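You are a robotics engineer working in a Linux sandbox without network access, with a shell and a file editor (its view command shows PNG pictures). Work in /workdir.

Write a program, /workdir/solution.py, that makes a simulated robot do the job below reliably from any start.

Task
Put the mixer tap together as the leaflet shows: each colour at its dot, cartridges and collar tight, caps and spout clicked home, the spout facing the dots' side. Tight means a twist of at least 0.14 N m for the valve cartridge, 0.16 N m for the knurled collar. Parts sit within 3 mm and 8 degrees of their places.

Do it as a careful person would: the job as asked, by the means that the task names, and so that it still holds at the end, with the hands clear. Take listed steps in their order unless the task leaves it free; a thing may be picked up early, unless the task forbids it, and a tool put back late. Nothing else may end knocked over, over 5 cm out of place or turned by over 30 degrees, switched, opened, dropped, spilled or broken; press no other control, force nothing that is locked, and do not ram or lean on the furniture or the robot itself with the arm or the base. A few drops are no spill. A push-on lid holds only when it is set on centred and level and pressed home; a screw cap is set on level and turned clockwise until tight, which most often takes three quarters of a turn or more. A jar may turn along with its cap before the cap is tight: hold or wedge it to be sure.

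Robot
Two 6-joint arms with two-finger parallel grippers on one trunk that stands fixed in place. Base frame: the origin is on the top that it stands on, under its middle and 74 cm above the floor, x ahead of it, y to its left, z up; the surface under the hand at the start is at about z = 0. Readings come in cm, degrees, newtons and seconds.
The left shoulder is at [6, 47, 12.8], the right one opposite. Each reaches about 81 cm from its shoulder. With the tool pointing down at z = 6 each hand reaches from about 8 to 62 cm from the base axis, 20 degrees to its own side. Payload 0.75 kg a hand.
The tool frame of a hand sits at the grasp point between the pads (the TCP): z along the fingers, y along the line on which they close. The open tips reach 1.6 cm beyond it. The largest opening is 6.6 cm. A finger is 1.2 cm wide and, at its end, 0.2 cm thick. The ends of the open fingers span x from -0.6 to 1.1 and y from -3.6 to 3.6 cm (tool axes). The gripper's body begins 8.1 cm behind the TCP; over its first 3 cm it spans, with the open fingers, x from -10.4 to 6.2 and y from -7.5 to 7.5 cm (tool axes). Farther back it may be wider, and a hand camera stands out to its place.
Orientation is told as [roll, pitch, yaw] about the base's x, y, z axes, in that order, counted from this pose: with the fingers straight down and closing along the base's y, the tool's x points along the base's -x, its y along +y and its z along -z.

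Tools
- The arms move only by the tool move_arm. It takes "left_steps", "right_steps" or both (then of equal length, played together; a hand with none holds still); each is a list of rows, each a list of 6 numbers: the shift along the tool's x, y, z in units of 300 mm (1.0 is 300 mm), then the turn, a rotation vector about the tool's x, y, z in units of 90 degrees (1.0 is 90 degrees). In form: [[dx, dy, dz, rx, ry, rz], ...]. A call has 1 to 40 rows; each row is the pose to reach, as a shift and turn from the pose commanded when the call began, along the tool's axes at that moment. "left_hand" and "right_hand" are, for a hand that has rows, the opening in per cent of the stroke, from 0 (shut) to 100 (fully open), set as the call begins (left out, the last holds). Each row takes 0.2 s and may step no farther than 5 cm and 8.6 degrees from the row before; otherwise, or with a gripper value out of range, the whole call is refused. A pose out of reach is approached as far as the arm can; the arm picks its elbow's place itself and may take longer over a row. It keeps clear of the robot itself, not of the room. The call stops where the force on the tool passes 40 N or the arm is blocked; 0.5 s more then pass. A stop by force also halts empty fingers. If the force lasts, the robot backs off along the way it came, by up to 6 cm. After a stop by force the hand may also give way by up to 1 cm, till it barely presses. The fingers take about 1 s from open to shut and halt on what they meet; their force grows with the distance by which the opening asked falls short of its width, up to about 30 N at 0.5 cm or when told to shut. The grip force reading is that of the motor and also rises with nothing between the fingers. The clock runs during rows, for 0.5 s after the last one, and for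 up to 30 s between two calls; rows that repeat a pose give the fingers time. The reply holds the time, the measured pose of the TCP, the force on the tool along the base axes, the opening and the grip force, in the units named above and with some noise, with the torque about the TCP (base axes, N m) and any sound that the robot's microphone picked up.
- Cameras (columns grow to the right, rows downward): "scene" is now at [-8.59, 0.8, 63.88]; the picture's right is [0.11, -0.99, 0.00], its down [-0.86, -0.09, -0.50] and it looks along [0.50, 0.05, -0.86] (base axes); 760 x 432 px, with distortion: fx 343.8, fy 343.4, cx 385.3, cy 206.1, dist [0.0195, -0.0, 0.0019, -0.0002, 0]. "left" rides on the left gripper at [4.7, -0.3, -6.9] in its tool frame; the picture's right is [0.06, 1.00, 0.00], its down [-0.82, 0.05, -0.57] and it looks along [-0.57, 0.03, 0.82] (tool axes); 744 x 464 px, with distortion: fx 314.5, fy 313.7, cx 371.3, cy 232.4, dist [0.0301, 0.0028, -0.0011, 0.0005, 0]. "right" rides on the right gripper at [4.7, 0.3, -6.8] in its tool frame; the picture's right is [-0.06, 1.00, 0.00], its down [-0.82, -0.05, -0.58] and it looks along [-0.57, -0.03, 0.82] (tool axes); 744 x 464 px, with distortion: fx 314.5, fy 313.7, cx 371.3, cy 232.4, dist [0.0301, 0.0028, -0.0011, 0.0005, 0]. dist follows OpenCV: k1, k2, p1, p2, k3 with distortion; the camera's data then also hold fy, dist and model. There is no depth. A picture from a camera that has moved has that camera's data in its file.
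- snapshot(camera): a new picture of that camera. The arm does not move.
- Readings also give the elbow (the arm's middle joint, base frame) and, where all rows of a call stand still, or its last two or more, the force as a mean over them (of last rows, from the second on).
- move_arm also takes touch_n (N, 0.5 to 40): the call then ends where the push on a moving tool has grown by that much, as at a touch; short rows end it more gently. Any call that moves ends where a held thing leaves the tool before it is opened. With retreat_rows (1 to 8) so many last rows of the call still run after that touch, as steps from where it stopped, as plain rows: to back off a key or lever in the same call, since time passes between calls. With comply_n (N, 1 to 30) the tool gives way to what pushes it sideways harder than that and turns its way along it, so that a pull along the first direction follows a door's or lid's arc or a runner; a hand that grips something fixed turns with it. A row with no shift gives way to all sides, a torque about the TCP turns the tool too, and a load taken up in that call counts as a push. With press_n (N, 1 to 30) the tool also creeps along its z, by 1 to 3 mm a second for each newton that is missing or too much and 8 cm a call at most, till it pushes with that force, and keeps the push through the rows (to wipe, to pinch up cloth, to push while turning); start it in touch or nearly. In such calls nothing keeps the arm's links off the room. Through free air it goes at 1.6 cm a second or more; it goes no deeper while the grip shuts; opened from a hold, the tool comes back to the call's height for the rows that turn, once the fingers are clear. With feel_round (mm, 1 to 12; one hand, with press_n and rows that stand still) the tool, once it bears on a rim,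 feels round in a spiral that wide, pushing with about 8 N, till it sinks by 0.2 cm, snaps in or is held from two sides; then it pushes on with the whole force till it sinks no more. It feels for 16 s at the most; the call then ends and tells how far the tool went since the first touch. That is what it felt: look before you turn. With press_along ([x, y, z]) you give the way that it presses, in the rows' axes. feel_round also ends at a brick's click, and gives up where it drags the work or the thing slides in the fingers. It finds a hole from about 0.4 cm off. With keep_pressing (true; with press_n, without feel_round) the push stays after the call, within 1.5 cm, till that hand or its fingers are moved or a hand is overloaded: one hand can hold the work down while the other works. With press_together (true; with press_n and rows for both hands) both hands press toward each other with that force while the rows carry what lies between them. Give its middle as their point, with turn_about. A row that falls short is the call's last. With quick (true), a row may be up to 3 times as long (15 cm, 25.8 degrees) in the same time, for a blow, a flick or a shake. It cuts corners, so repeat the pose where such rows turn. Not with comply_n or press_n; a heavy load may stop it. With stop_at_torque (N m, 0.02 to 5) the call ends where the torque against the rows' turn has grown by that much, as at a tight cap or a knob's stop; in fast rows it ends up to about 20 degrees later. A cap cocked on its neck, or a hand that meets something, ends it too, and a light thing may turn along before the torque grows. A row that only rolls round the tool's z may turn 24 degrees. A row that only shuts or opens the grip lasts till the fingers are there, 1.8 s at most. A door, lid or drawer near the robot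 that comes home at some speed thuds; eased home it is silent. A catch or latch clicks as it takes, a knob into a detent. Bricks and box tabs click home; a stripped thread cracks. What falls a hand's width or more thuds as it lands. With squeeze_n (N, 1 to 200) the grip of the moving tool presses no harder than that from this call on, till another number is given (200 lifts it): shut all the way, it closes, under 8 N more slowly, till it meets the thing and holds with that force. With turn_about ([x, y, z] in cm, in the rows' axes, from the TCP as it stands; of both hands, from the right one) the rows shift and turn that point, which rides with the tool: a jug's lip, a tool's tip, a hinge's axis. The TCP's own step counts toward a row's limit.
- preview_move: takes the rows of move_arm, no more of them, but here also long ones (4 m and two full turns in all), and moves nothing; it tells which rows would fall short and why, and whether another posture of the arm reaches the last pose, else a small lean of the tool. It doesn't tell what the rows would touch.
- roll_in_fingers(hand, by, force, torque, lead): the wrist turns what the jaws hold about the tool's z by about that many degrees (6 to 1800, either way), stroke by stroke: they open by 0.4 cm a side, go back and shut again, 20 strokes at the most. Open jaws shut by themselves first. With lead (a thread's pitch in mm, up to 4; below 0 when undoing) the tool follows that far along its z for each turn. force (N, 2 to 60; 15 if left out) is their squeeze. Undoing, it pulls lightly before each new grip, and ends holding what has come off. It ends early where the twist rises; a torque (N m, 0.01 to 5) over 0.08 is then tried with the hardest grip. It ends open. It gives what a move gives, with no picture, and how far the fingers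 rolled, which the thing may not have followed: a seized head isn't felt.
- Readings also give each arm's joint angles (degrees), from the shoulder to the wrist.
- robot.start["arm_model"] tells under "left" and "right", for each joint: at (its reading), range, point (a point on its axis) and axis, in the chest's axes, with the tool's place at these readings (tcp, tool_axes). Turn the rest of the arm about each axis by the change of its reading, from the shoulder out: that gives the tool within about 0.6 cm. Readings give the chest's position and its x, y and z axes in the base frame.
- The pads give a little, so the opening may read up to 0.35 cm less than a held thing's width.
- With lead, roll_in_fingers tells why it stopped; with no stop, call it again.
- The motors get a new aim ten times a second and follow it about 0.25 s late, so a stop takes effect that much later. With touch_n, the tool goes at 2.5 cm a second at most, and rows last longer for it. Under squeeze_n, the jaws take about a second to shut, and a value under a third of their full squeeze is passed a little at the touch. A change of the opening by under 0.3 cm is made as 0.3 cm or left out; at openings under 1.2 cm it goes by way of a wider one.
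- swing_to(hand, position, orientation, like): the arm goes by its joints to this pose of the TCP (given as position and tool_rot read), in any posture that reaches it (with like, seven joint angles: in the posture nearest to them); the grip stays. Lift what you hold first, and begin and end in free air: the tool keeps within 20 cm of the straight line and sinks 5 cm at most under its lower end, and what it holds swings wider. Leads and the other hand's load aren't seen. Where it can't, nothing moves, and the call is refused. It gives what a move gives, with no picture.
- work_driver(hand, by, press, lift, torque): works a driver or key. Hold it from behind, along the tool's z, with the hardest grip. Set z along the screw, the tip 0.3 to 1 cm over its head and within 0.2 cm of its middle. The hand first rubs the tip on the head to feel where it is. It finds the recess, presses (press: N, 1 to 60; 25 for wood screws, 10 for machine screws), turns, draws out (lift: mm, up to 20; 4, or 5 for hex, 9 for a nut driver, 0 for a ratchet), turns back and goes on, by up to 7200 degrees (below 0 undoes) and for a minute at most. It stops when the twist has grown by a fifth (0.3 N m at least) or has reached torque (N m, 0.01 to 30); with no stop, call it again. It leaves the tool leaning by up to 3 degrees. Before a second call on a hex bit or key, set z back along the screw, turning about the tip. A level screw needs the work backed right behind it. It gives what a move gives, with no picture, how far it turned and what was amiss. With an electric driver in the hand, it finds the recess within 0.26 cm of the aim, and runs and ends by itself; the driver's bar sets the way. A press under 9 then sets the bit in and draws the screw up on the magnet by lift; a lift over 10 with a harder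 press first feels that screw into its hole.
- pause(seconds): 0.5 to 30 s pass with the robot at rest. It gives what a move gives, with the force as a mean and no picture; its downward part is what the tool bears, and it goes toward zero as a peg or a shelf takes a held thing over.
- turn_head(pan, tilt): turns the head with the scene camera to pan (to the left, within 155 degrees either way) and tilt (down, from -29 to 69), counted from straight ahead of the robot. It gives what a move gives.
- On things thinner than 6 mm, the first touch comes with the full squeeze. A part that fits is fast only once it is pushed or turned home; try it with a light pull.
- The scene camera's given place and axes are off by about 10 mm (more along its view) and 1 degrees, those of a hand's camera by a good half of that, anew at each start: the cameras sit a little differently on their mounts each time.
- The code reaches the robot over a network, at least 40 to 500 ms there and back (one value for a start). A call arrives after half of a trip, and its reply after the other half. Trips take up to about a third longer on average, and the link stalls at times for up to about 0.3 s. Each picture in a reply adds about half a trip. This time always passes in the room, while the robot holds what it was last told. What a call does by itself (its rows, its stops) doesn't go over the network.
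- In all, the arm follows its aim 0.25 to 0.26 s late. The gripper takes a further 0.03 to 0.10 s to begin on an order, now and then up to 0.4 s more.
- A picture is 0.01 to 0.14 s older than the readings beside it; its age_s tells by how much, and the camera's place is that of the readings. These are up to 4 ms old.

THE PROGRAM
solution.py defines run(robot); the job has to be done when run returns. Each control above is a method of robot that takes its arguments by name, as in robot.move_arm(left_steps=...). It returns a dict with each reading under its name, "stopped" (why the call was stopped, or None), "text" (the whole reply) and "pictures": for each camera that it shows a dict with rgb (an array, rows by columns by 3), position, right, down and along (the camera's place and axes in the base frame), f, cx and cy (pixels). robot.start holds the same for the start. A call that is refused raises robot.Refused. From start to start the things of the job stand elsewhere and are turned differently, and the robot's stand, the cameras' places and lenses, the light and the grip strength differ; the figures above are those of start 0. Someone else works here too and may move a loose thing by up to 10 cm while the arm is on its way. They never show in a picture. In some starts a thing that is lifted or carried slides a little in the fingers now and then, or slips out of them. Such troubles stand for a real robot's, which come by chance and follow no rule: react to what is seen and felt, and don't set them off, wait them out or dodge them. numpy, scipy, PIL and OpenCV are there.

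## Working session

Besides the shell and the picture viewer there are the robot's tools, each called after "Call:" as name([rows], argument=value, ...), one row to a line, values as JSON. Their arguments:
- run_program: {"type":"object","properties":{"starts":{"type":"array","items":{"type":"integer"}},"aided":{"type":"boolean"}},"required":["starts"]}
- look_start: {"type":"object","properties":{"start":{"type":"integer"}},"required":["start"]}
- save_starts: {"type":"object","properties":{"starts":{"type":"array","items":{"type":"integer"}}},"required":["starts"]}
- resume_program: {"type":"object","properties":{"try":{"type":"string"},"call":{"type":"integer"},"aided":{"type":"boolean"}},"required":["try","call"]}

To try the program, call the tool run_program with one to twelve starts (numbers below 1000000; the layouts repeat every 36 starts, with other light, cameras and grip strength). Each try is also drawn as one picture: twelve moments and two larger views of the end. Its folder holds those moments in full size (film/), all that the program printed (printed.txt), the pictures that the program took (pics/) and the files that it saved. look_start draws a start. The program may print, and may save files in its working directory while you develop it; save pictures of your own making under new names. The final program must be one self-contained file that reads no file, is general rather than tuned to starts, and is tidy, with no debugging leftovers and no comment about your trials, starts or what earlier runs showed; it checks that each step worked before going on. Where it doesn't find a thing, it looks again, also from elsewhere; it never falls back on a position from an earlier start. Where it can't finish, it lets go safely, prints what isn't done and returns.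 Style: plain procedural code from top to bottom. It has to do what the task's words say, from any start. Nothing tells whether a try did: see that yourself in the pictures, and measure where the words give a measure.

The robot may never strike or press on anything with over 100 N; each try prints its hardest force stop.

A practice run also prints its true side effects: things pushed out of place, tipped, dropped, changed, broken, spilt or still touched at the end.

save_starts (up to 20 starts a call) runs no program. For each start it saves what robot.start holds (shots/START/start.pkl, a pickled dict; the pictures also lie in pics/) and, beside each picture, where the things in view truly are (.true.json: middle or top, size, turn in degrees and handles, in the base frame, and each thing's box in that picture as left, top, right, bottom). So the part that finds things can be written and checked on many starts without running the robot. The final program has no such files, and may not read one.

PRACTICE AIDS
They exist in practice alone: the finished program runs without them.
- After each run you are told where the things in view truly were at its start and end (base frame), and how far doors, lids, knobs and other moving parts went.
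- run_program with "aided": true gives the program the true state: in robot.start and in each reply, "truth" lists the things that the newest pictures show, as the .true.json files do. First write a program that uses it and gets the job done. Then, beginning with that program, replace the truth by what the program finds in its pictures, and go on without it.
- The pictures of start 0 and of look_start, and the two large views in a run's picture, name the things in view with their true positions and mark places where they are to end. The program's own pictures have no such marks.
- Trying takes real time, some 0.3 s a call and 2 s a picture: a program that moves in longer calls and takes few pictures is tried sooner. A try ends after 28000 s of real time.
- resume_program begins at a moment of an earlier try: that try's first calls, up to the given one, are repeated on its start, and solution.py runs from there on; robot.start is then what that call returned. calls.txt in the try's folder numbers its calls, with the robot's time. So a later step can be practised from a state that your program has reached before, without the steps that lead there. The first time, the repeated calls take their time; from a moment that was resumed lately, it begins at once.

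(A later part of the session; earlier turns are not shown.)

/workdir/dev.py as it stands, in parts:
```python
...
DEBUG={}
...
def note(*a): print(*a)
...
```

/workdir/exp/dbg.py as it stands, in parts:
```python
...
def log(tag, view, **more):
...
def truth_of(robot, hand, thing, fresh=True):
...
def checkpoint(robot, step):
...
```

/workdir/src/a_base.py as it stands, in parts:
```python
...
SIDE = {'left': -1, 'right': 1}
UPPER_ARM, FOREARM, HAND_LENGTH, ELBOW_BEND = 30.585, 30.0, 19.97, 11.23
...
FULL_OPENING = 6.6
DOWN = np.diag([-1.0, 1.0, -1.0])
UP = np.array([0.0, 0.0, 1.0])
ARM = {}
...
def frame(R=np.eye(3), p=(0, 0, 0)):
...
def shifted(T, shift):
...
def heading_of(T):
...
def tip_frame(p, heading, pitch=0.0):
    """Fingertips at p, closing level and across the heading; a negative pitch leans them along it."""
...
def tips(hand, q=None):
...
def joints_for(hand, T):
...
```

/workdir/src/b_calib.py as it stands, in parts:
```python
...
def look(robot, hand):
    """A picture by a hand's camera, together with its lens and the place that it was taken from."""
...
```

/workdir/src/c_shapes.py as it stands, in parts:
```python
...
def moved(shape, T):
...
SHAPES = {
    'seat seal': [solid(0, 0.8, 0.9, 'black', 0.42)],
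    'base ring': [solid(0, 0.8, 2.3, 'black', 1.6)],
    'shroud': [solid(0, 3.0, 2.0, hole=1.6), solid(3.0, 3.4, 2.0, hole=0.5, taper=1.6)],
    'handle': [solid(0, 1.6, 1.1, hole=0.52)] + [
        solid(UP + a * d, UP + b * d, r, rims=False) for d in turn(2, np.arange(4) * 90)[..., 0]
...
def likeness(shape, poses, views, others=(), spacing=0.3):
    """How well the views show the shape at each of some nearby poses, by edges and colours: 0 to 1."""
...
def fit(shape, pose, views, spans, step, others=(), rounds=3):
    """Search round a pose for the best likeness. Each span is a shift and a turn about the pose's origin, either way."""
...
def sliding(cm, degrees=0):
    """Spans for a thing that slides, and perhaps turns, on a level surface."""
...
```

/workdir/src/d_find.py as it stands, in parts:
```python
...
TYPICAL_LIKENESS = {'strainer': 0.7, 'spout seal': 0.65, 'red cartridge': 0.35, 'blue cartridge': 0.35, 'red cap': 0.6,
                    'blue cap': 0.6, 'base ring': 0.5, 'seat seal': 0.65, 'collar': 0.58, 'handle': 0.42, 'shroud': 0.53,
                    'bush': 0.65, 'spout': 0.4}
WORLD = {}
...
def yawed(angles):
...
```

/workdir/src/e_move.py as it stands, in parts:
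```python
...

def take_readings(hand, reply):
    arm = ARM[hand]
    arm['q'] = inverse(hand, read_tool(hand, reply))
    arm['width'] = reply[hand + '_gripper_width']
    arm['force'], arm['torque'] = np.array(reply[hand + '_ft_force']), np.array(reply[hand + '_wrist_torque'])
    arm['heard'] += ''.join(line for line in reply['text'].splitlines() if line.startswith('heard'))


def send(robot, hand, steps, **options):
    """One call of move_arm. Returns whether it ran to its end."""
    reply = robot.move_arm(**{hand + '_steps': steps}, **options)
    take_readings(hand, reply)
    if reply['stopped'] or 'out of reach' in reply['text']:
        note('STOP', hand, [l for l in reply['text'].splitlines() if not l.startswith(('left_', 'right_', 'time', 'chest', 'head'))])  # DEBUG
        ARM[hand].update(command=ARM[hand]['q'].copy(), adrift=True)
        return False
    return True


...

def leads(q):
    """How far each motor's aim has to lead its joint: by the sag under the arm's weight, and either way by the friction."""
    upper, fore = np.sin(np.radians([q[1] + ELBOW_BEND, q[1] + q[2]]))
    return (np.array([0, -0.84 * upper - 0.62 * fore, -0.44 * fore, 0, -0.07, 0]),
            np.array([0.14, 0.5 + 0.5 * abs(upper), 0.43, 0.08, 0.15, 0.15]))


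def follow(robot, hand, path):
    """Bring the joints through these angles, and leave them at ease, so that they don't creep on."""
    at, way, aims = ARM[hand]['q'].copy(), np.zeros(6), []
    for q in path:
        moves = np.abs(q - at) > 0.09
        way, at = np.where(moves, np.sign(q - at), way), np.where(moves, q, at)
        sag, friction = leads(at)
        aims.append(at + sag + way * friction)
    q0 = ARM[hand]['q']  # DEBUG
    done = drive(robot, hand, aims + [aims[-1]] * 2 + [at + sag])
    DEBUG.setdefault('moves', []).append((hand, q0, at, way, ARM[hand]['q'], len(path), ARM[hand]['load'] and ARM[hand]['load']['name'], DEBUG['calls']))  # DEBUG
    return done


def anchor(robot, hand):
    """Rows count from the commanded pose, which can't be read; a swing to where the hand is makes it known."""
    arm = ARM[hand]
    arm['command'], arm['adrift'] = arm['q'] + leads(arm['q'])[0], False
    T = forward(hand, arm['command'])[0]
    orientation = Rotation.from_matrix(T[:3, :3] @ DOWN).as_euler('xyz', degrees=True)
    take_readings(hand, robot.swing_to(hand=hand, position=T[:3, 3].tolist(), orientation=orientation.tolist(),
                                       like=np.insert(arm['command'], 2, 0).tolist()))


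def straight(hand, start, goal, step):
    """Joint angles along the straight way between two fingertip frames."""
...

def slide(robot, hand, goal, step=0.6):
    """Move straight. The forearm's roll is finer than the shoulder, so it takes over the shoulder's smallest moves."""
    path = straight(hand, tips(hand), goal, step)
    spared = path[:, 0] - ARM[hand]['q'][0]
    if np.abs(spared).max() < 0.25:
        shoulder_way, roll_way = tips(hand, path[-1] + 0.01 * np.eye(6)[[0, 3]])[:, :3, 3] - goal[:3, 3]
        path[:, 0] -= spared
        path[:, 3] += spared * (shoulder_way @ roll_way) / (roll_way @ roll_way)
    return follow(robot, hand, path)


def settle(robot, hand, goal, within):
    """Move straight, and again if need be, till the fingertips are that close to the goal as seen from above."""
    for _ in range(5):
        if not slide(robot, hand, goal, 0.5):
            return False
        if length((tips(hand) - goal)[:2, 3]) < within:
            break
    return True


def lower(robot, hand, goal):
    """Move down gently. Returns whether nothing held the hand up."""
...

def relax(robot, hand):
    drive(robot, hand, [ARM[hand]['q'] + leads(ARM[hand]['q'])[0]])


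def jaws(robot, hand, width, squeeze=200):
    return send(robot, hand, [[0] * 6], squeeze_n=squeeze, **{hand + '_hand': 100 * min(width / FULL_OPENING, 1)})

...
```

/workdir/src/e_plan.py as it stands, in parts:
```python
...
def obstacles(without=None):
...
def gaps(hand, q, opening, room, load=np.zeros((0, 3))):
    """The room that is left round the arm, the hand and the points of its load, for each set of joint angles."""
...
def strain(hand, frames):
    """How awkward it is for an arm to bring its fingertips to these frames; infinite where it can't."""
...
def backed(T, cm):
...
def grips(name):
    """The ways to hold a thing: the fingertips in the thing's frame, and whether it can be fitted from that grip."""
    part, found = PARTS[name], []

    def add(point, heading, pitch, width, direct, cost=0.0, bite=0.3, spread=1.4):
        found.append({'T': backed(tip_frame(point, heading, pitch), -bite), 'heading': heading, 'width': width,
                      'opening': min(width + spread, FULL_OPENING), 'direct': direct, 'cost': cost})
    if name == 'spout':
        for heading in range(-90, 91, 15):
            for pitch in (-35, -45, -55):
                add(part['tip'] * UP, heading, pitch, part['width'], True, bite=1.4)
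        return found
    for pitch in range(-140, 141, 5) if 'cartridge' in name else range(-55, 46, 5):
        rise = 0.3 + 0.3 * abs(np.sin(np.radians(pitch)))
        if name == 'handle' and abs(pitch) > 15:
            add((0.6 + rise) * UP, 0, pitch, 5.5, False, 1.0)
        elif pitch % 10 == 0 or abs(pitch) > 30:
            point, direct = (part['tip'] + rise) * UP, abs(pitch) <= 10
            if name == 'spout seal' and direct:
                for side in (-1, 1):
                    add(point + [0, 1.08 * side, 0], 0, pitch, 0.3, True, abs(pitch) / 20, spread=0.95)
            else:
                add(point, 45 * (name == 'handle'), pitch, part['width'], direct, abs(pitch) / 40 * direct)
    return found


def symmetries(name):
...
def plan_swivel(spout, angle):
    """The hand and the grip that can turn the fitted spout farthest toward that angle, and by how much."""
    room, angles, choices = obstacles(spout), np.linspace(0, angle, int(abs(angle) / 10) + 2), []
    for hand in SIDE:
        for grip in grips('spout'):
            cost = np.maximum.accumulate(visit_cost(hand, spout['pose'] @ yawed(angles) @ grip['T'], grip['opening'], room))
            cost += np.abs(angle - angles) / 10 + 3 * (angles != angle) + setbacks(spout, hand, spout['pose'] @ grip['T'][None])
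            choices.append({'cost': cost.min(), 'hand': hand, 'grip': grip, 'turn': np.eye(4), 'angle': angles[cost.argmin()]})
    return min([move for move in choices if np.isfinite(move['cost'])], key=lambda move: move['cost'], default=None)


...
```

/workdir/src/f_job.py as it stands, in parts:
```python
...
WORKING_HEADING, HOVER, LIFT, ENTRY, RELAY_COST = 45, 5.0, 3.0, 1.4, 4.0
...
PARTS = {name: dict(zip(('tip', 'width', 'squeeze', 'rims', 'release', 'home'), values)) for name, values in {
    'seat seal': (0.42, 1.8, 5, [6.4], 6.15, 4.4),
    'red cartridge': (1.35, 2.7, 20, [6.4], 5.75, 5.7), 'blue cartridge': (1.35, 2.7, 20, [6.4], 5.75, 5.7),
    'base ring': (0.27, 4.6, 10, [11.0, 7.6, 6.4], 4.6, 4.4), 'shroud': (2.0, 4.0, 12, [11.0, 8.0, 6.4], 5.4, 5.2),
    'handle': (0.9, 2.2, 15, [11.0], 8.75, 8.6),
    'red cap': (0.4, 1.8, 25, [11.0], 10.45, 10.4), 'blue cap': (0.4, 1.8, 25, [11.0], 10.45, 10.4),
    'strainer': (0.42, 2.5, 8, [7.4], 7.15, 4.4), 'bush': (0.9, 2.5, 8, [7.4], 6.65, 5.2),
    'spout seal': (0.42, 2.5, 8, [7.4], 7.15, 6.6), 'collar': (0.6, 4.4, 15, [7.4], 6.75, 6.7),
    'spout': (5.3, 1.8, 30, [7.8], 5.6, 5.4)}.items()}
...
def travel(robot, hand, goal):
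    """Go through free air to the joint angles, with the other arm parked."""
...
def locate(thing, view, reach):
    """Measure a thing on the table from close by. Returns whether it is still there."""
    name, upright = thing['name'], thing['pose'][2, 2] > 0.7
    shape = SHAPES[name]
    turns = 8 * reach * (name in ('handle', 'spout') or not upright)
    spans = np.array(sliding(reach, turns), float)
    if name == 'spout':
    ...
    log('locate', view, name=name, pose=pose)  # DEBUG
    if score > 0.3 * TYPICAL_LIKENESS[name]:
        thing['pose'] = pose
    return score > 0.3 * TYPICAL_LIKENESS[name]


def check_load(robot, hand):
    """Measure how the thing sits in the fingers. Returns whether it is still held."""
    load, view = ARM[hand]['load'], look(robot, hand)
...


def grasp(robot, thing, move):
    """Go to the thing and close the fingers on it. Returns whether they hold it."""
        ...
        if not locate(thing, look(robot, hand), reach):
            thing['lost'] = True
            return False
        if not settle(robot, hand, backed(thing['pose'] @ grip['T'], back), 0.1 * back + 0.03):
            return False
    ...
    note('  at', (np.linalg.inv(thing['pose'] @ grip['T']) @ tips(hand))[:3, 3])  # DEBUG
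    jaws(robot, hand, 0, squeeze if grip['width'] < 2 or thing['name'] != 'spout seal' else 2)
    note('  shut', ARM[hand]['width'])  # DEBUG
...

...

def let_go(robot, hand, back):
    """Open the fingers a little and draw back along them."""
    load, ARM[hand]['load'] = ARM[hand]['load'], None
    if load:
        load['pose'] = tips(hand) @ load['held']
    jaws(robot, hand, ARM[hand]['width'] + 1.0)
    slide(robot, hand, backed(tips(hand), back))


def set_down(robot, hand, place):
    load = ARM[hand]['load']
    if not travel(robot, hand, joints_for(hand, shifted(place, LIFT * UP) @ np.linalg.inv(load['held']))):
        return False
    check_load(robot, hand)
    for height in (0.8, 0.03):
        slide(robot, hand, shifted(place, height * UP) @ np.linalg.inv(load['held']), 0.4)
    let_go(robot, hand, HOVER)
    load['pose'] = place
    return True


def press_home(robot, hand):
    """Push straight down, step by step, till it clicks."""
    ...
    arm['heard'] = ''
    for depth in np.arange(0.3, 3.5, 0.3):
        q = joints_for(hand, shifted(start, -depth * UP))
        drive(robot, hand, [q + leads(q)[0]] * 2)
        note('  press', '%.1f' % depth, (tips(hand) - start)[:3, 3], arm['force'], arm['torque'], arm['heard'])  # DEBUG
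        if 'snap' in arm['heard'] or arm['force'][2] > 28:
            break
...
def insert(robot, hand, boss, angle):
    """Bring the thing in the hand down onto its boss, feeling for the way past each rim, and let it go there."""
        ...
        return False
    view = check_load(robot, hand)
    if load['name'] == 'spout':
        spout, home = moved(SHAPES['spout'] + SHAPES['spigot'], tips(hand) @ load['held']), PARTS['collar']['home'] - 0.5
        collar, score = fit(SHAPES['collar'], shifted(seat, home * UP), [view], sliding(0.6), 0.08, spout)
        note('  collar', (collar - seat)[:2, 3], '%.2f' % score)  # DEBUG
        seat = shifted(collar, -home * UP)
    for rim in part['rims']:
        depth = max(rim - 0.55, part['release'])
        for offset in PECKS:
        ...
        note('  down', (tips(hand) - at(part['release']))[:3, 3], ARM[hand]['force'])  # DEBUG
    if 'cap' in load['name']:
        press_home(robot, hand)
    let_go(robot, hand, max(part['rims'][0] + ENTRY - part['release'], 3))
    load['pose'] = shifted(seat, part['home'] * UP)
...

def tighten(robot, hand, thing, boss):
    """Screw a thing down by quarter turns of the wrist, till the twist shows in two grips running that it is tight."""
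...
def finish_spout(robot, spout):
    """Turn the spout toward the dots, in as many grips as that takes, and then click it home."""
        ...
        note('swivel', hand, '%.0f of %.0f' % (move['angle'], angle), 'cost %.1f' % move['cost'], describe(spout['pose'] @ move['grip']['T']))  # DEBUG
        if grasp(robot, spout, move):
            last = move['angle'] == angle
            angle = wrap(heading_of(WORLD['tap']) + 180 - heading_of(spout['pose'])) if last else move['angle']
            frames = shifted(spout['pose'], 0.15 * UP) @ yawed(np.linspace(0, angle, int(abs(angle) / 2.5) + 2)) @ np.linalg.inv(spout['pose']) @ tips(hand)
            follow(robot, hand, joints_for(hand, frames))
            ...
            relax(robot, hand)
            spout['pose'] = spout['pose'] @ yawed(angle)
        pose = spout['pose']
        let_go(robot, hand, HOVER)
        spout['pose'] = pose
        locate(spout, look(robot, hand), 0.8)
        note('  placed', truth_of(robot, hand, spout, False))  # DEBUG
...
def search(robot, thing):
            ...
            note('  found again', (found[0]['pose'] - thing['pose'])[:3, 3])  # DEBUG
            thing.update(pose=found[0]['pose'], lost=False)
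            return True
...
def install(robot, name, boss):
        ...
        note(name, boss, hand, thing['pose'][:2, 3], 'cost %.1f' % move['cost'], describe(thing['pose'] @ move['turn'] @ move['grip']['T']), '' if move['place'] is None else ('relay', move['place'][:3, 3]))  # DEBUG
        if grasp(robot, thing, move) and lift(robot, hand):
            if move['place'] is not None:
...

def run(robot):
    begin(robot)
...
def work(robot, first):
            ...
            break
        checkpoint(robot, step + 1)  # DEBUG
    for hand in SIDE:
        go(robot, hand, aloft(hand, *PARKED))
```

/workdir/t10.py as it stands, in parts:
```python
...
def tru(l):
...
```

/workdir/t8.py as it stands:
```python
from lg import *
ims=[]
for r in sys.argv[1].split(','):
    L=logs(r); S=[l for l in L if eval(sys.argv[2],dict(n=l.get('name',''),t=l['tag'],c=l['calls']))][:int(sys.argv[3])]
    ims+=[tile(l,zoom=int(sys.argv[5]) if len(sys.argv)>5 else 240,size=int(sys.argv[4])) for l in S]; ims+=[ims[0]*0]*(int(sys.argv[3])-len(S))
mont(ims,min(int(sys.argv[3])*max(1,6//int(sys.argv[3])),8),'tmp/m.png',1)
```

```bash
cd /workdir; python3 - <<'E'
p='src/e_move.py'; s=open(p).read()
a=s.index('def leads('); b=s.index('def follow(')
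s=s[:a]+'''def leads(hand, q):
    """How far each motor's aim has to lead its joint: by the sag under the weight, and either way by the friction."""
    upper, fore, roll, wrist = np.sin(np.radians([q[1] + ELBOW_BEND, q[1] + q[2], q[3], q[4]]))
    weight = 1.27 if ARM[hand]['load'] and ARM[hand]['load']['name'] == 'spout' else 1
    return (weight * np.array([0, -0.82 * upper - 0.62 * fore, -0.5 * fore, 0.5 * fore * roll * wrist, 0, 0]),
            np.array([0.18, 0.42 + 0.68 * abs(upper), 0.43, 0.12, 0.19, 0.16]))


'''+s[b:]
s=s.replace("leads(at)","leads(hand, at)").replace("leads(arm['q'])","leads(hand, arm['q'])").replace("leads(ARM[hand]['q'])","leads(hand, ARM[hand]['q'])")
a=s.index('def slide('); b=s.index('def settle(')
s=s[:a]+'''def slide(robot, hand, goal, step=0.6):
    """Move straight. The elbow and the wrist are finer than the shoulder, so they take over its smallest moves."""
    path = straight(hand, tips(hand), goal, step)
    ways = tips(hand, path[-1] + 0.01 * np.eye(6))[:, :3, 3] - tips(hand, path[-1])[:3, 3]
    for joint in (0, 1):
        spared = path[:, joint] - ARM[hand]['q'][joint]
        if np.abs(spared).max() < 0.27:
            path[:, joint] -= spared
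            path[:, 2:5] += np.outer(spared, np.linalg.lstsq(ways[2:5].T, ways[joint], rcond=0.1)[0])
    return follow(robot, hand, path)


'''+s[b:]
s=s.replace('''    take_readings(hand, reply)
    if reply['stopped']''','''    take_readings(hand, reply)
    load = ARM[hand]['load']
    if load and ('left the tool' in reply['text'] or ARM[hand]['width'] < 0.3 * load['width']):
        note('  DROPPED', load['name'], (tips(hand) @ load['held'])[:3, 3], ARM[hand]['width'], DEBUG['calls'])  # DEBUG
        load['pose'] = shifted(load['pose'], (tips(hand) @ load['held'] - load['pose'])[:3, 3] * [1, 1, 0])
        load['lost'], ARM[hand]['load'] = True, None
    if reply['stopped']''')
s=s.replace('''adrift=True)
        return False
    return True''','''adrift=True)
        return False
    return ARM[hand]['load'] is load''')
open(p,'w').write(s)

p='src/e_plan.py'; s=open(p).read()
s=s.replace("def add(point, heading, pitch, width, direct, cost=0.0, bite=0.3, spread=1.4):","def add(point, heading, pitch, width, direct, cost=0.0, bite=0.3):").replace("min(width + spread, FULL_OPENING)","min(width + 1.4, FULL_OPENING)")
s=s.replace('''        for heading in range(-90, 91, 15):
            for pitch in (-35, -45, -55):
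                add(part['tip'] * UP, heading, pitch, part['width'], True, bite=1.4)
''','''        for heading in range(-105, 106, 15):
            for pitch in (-35, -45, -55):
                add(4.7 * UP, heading, pitch, part['width'], False, bite=0.7)
                if abs(heading) >= 75:
                    add(part['tip'] * UP, heading, pitch, part['width'], True, (abs(heading) != 90) * 0.7, bite=1.4)
''')
a=s.index("            point, direct = (part['tip']"); b=s.index("    return found\n\n\ndef symmetries")
s=s[:a]+"            add((part['tip'] + rise) * UP, 45 * (name == 'handle'), pitch, part['width'], abs(pitch) <= 10, abs(pitch) / 40 * (abs(pitch) <= 10))\n"+s[b:]
s=s.replace("        for grip in grips('spout'):","        for grip in [grip for grip in grips('spout') if not grip['direct']]:")
open(p,'w').write(s)

p='src/f_job.py'; s=open(p).read()
s=s.replace("'spout seal': (0.42, 2.5, 8, [7.4], 7.15, 6.6)","'spout seal': (0.32, 2.5, 2.5, [7.4], 7.4, 6.6)")
s=s.replace("'red cap': (0.4, 1.8, 25, [11.0], 10.45, 10.4), 'blue cap': (0.4, 1.8, 25, [11.0], 10.45, 10.4)","'red cap': (0.3, 1.8, 25, [11.0], 10.45, 10.4), 'blue cap': (0.3, 1.8, 25, [11.0], 10.45, 10.4)")
s=s.replace("""    if score > 0.3 * TYPICAL_LIKENESS[name]:
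        thing['pose'] = pose
    return score > 0.3 * TYPICAL_LIKENESS[name]""","""    thing['lost'] = score < (0.3 if thing.get('sought') else 0.5) * TYPICAL_LIKENESS[name]
    if not thing['lost']:
        thing['pose'] = pose
    return not thing['lost']""")
a=s.index("def check_load("); b=s.index("def grasp(")
s=s[:a]+'''def likeness_in_hand(robot, hand):
    """How well a new picture shows the load at each shift along the pads."""
    load, view = ARM[hand]['load'], look(robot, hand)
    scores = likeness(SHAPES[load['name']], tips(hand) @ shifted(load['gripped'], SLIPS.reshape(-1, 3)), [view], (), 0.15)
    log('held', view, name=load['name'], pose=tips(hand) @ load['gripped'])  # DEBUG
    return np.maximum(scores / max(scores.max(), 0.25) - 0.3, 0).reshape(SLIPS.shape[:2])


def check_load(robot, hand):
    """Measure how far the load has slid in the fingers, by how it looks now and how it looked when it was gripped."""
    load = ARM[hand]['load']
    match = cv2.filter2D(likeness_in_hand(robot, hand), -1, load['first look'], borderType=cv2.BORDER_CONSTANT)
    slip = SLIPS.reshape(-1, 3)[((match + 0.3) * np.exp(-np.abs(SLIPS) @ [0.3, 0, 0.1])).argmax()]
    note('  in hand', slip, '%.2f' % (match.max() / (1e-9 + (load['first look'] ** 2).sum())), 'w', ARM[hand]['width'])  # DEBUG
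    load['held'] = shifted(load['gripped'], slip)


def sight_spigot(robot, hand, seat):
    """Measure the spout's spigot and the collar in one picture. Returns the seat under the collar, if both are seen."""
    load, view, home = ARM[hand]['load'], look(robot, hand), PARTS['collar']['home'] - 0.5
    pose, score = fit(SHAPES['spigot'], tips(hand) @ load['held'], [view], sliding(0.7) + [[0, 0, 0.4, 0, 0, 0]], 0.12, rounds=4)
    note('  spigot', (pose - tips(hand) @ load['held'])[:3, 3], '%.2f' % score, 'w', ARM[hand]['width'])  # DEBUG
    log('held', view, name='spout', pose=pose)  # DEBUG
    load['held'] = np.linalg.inv(tips(hand)) @ pose
    collar, also = fit(SHAPES['collar'], shifted(seat, home * UP), [view], sliding(0.6), 0.08, moved(SHAPES['spout'] + SHAPES['spigot'], pose))
    note('  collar', (collar - seat)[:2, 3], '%.2f' % also)  # DEBUG
    return shifted(collar, -home * UP) if min(score, also) > 0.12 else None


'''+s[b:]
s=s.replace("""            thing['lost'] = True
            return False
        if not settle""","""            return False
        if not settle""")
a=s.index("    jaws(robot, hand, 0, squeeze if"); b=s.index("def let_go(")
s=s[:a]+'''    jaws(robot, hand, 0, squeeze)
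    note('  shut', ARM[hand]['width'])  # DEBUG
    if not -0.5 - 0.9 * (thing['name'] == 'spout seal') < ARM[hand]['width'] - grip['width'] < 0.3:
        return False
    held = np.linalg.inv(tips(hand)) @ thing['pose']
    held[1, 3] -= (held @ grip['T'])[1, 3]
    thing.update(held=held, gripped=held, width=ARM[hand]['width'], failed=[], sought=False)
    ARM[hand]['load'] = thing
    thing['first look'] = likeness_in_hand(robot, hand)
    return True


'''+s[b:]
a=s.index("def let_go("); b=s.index("def press_home(")
s=s[:a]+'''def let_go(robot, hand, back):
    """Open the fingers a little and draw back along them."""
    load, ARM[hand]['load'] = ARM[hand]['load'], None
    relax(robot, hand)
    jaws(robot, hand, max(ARM[hand]['width'], PARTS[load['name']]['width'] if load else 0) + 0.9)
    slide(robot, hand, backed(tips(hand), back))


def set_down(robot, hand, place):
    load = ARM[hand]['load']
    if travel(robot, hand, joints_for(hand, shifted(place, LIFT * UP) @ np.linalg.inv(load['held']))):
        check_load(robot, hand)
        if settle(robot, hand, shifted(place, (0.7 + 2.3 * (load['name'] == 'spout')) * UP) @ np.linalg.inv(load['held']), 0.12):
            lower(robot, hand, place @ np.linalg.inv(load['held']))
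    if ARM[hand]['load']:
        load['pose'] = place
    let_go(robot, hand, HOVER)


'''+s[b:]
s=s.replace("for depth in np.arange(0.3, 3.5, 0.3):","for depth in np.arange(0.5, 4.2, 0.4):").replace("q + leads(q)[0]","q + leads(hand, q)[0]").replace("arm['force'][2] > 28","arm['force'][2] > 30")
a=s.index("    view = check_load(robot, hand)\n    if load['name'] == 'spout':"); b=s.index("    for rim in part['rims']:")
s=s[:a]+'''    if load['name'] == 'spout':
        seat = sight_spigot(robot, hand, seat)
        if seat is None:
            return False
    else:
        check_load(robot, hand)
'''+s[b:]
s=s.replace("""    if 'cap' in load['name']:
        press_home(robot, hand)
    let_go""","""    if not ARM[hand]['load']:
        return False
    let_go""")
s=s.replace("def tighten(",'''def click_cap(robot, hand, cap):
    """Press a cap home with the tips of the shut fingers."""
    top = frame(tips(hand)[:3, :3], cap['pose'][:3, 3] + 1.2 * UP)
    top = tip_frame(top[:3, 3], heading_of(top) + 180)
    jaws(robot, hand, 0, 10)
    clicked = settle(robot, hand, backed(top, 0.5), 0.08) and slide(robot, hand, top, 0.3) and press_home(robot, hand)
    slide(robot, hand, backed(top, 2.5))
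    log('pressed', look(robot, hand), name=cap['name'], pose=cap['pose'])  # DEBUG
    note('  placed', truth_of(robot, hand, cap, False))  # DEBUG
    return clicked or 'snap' in ARM[hand]['heard']


def tighten(''')
s=s.replace("""            relax(robot, hand)
            spout['pose'] = spout['pose'] @ yawed(angle)
        pose = spout['pose']
        let_go(robot, hand, HOVER)
        spout['pose'] = pose
""","""            spout['pose'] = spout['pose'] @ yawed(angle)
        elif spout['lost']:
            return False
        let_go(robot, hand, HOVER)
""").replace("""        if grasp(robot, spout, move):
            last""","""        if grasp(robot, spout, move):
            ARM[hand]['load'] = None
            last""").replace("frames = shifted(spout['pose'], 0.15 * UP) @","frames = shifted(spout['pose'], 0.1 * UP) @")
s=s.replace("thing.update(pose=found[0]['pose'], lost=False)","thing.update(pose=found[0]['pose'], lost=False, sought=True)")
a=s.index("        if grasp(robot, thing, move) and lift"); b=s.index("def run(")
s=s[:a]+'''        if not grasp(robot, thing, move):
            note('  FAILED', tips(hand)[:3, 3], truth_of(robot, hand, thing))  # DEBUG
            if not thing.get('lost'):
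                thing['failed'] = thing.get('failed', []) + [(hand, thing['pose'] @ move['grip']['T'])]
                let_go(robot, hand, 3)
            continue
        lifted = slide(robot, hand, shifted(tips(hand), (LIFT + (name == 'spout')) * UP))
        if lifted and move['place'] is None and insert(robot, hand, boss, move['angle']):
            thing['fitted'] = True
            if name == 'spout':
                return finish_spout(robot, thing)
            if 'cap' in name:
                return click_cap(robot, hand, thing) or True
            return tighten(robot, hand, thing, boss) if 'cartridge' in name or name == 'collar' else True
        if ARM[hand]['load']:
            set_down(robot, hand, thing['pose'] if move['place'] is None else move['place'])
    return False


'''+s[b:]
s=s.replace("PECKS = ","SLIPS = np.stack(np.meshgrid(np.arange(-10, 11), [0], np.arange(-10, 11), indexing='ij'), -1)[:, 0] / 10\nPECKS = ")
s=s.replace("""            break
        checkpoint(robot, step + 1)  # DEBUG
""","""            checkpoint(robot, 99)  # DEBUG
            break
        checkpoint(robot, step + 1)  # DEBUG
""")
open(p,'w').write(s)
E
sh build.sh
cat > t13.py <<'E'
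from dev import *
def state(f):
    S=pickle.load(open(f,'rb')); ARM.clear(); ARM.update(S['arm']); WORLD.clear(); WORLD.update(S['world'])
def why(th):
    room=obstacles(th); n=th['name']; print(n,th['pose'][:3,3],'axis',th['pose'][:3,2],'bounds',np.round(WORLD['bounds']),'leaflet',WORLD['leaflet'][0][:3,3],'%.0f %.0f'%(heading_of(WORLD['leaflet'][0]),WORLD['leaflet'][1]))
    for h in SIDE:
        B=[]
        for g in grips(n):
            F=th['pose']@symmetries(n)@g['T']; st=np.array([F,backed(F,2),backed(F,HOVER),shifted(F,LIFT*UP)]); s=strain(h,st); ok=np.isfinite(s).all(0)
            if ok.any():
                gp=gaps(h,joints_for(h,st[:,ok]),g['opening'],room); k=gp.min(0).argmax(); B.append((gp.min(0)[k],np.degrees(np.arctan2(F[ok][k][2,0],-F[ok][k][2,2])),heading_of(F[ok][k]@frame(DOWN)),gp[:,k],g['width']))
        for b in sorted(B,key=lambda b:-b[0])[:3]: print('  ',h,'pitch %.0f head %.0f'%b[1:3],b[3],b[4])
if __name__=='__main__':
    state('runs/037_start1/state9.pkl'); why([t for t in WORLD['things'] if t['name']=='handle' and not t.get('fitted')][0])
    state('runs/037_start2/state2.pkl'); why([t for t in WORLD['things'] if t['name']=='red cartridge'][0])
E
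python3 t13.py
```

```text
handle [ 49.4 -29.    0. ] axis [0. 0. 1.] bounds [63. 57. 62.] leaflet [45.22 -2.13  0.  ] -86 22
   right pitch -55 head 86 [0.04 1.13 2.   0.15] 5.5
   right pitch -20 head 86 [-0.18 -0.15  0.17 -0.06] 5.5
   right pitch 20 head -94 [-0.18 -0.21  0.14 -0.11] 5.5
red cartridge [49.62 31.59  1.35] axis [-0.3  -0.95  0.  ] bounds [71. 58. 62.] leaflet [52.93  3.08  0.  ] -90 23
   left pitch -0 head 72 [0.08 1.61 2.   2.  ] 2.7
   left pitch 0 head -108 [0.07 1.61 2.   2.  ] 2.7
   left pitch -5 head 72 [0.07 1.56 2.   2.  ] 2.7
```

```bash
cd /workdir; ls; wc -l src/*.py exp/dbg.py
```

```text
__pycache__
an.py
ba.py
build.sh
dev.py
exp
fing.py
fing2.py
fr.py
geo.py
kin.py
lg.py
lm.py
meas.py
mkcal.py
pics
plot.py
runs
shots
show_ba.py
showlog.py
solution.py
src
start0
t1.py
t10.py
t11.py
t12.py
t13.py
t2.py
t3.py
t4.py
t5.py
t6.py
t7.py
t8.py
t9.py
tmp
tools_mont.py
  118 src/a_base.py
  182 src/b_calib.py
  182 src/c_shapes.py
  190 src/d_find.py
  132 src/e_move.py
  233 src/e_plan.py
  391 src/f_job.py
   41 exp/dbg.py
 1469 total
```

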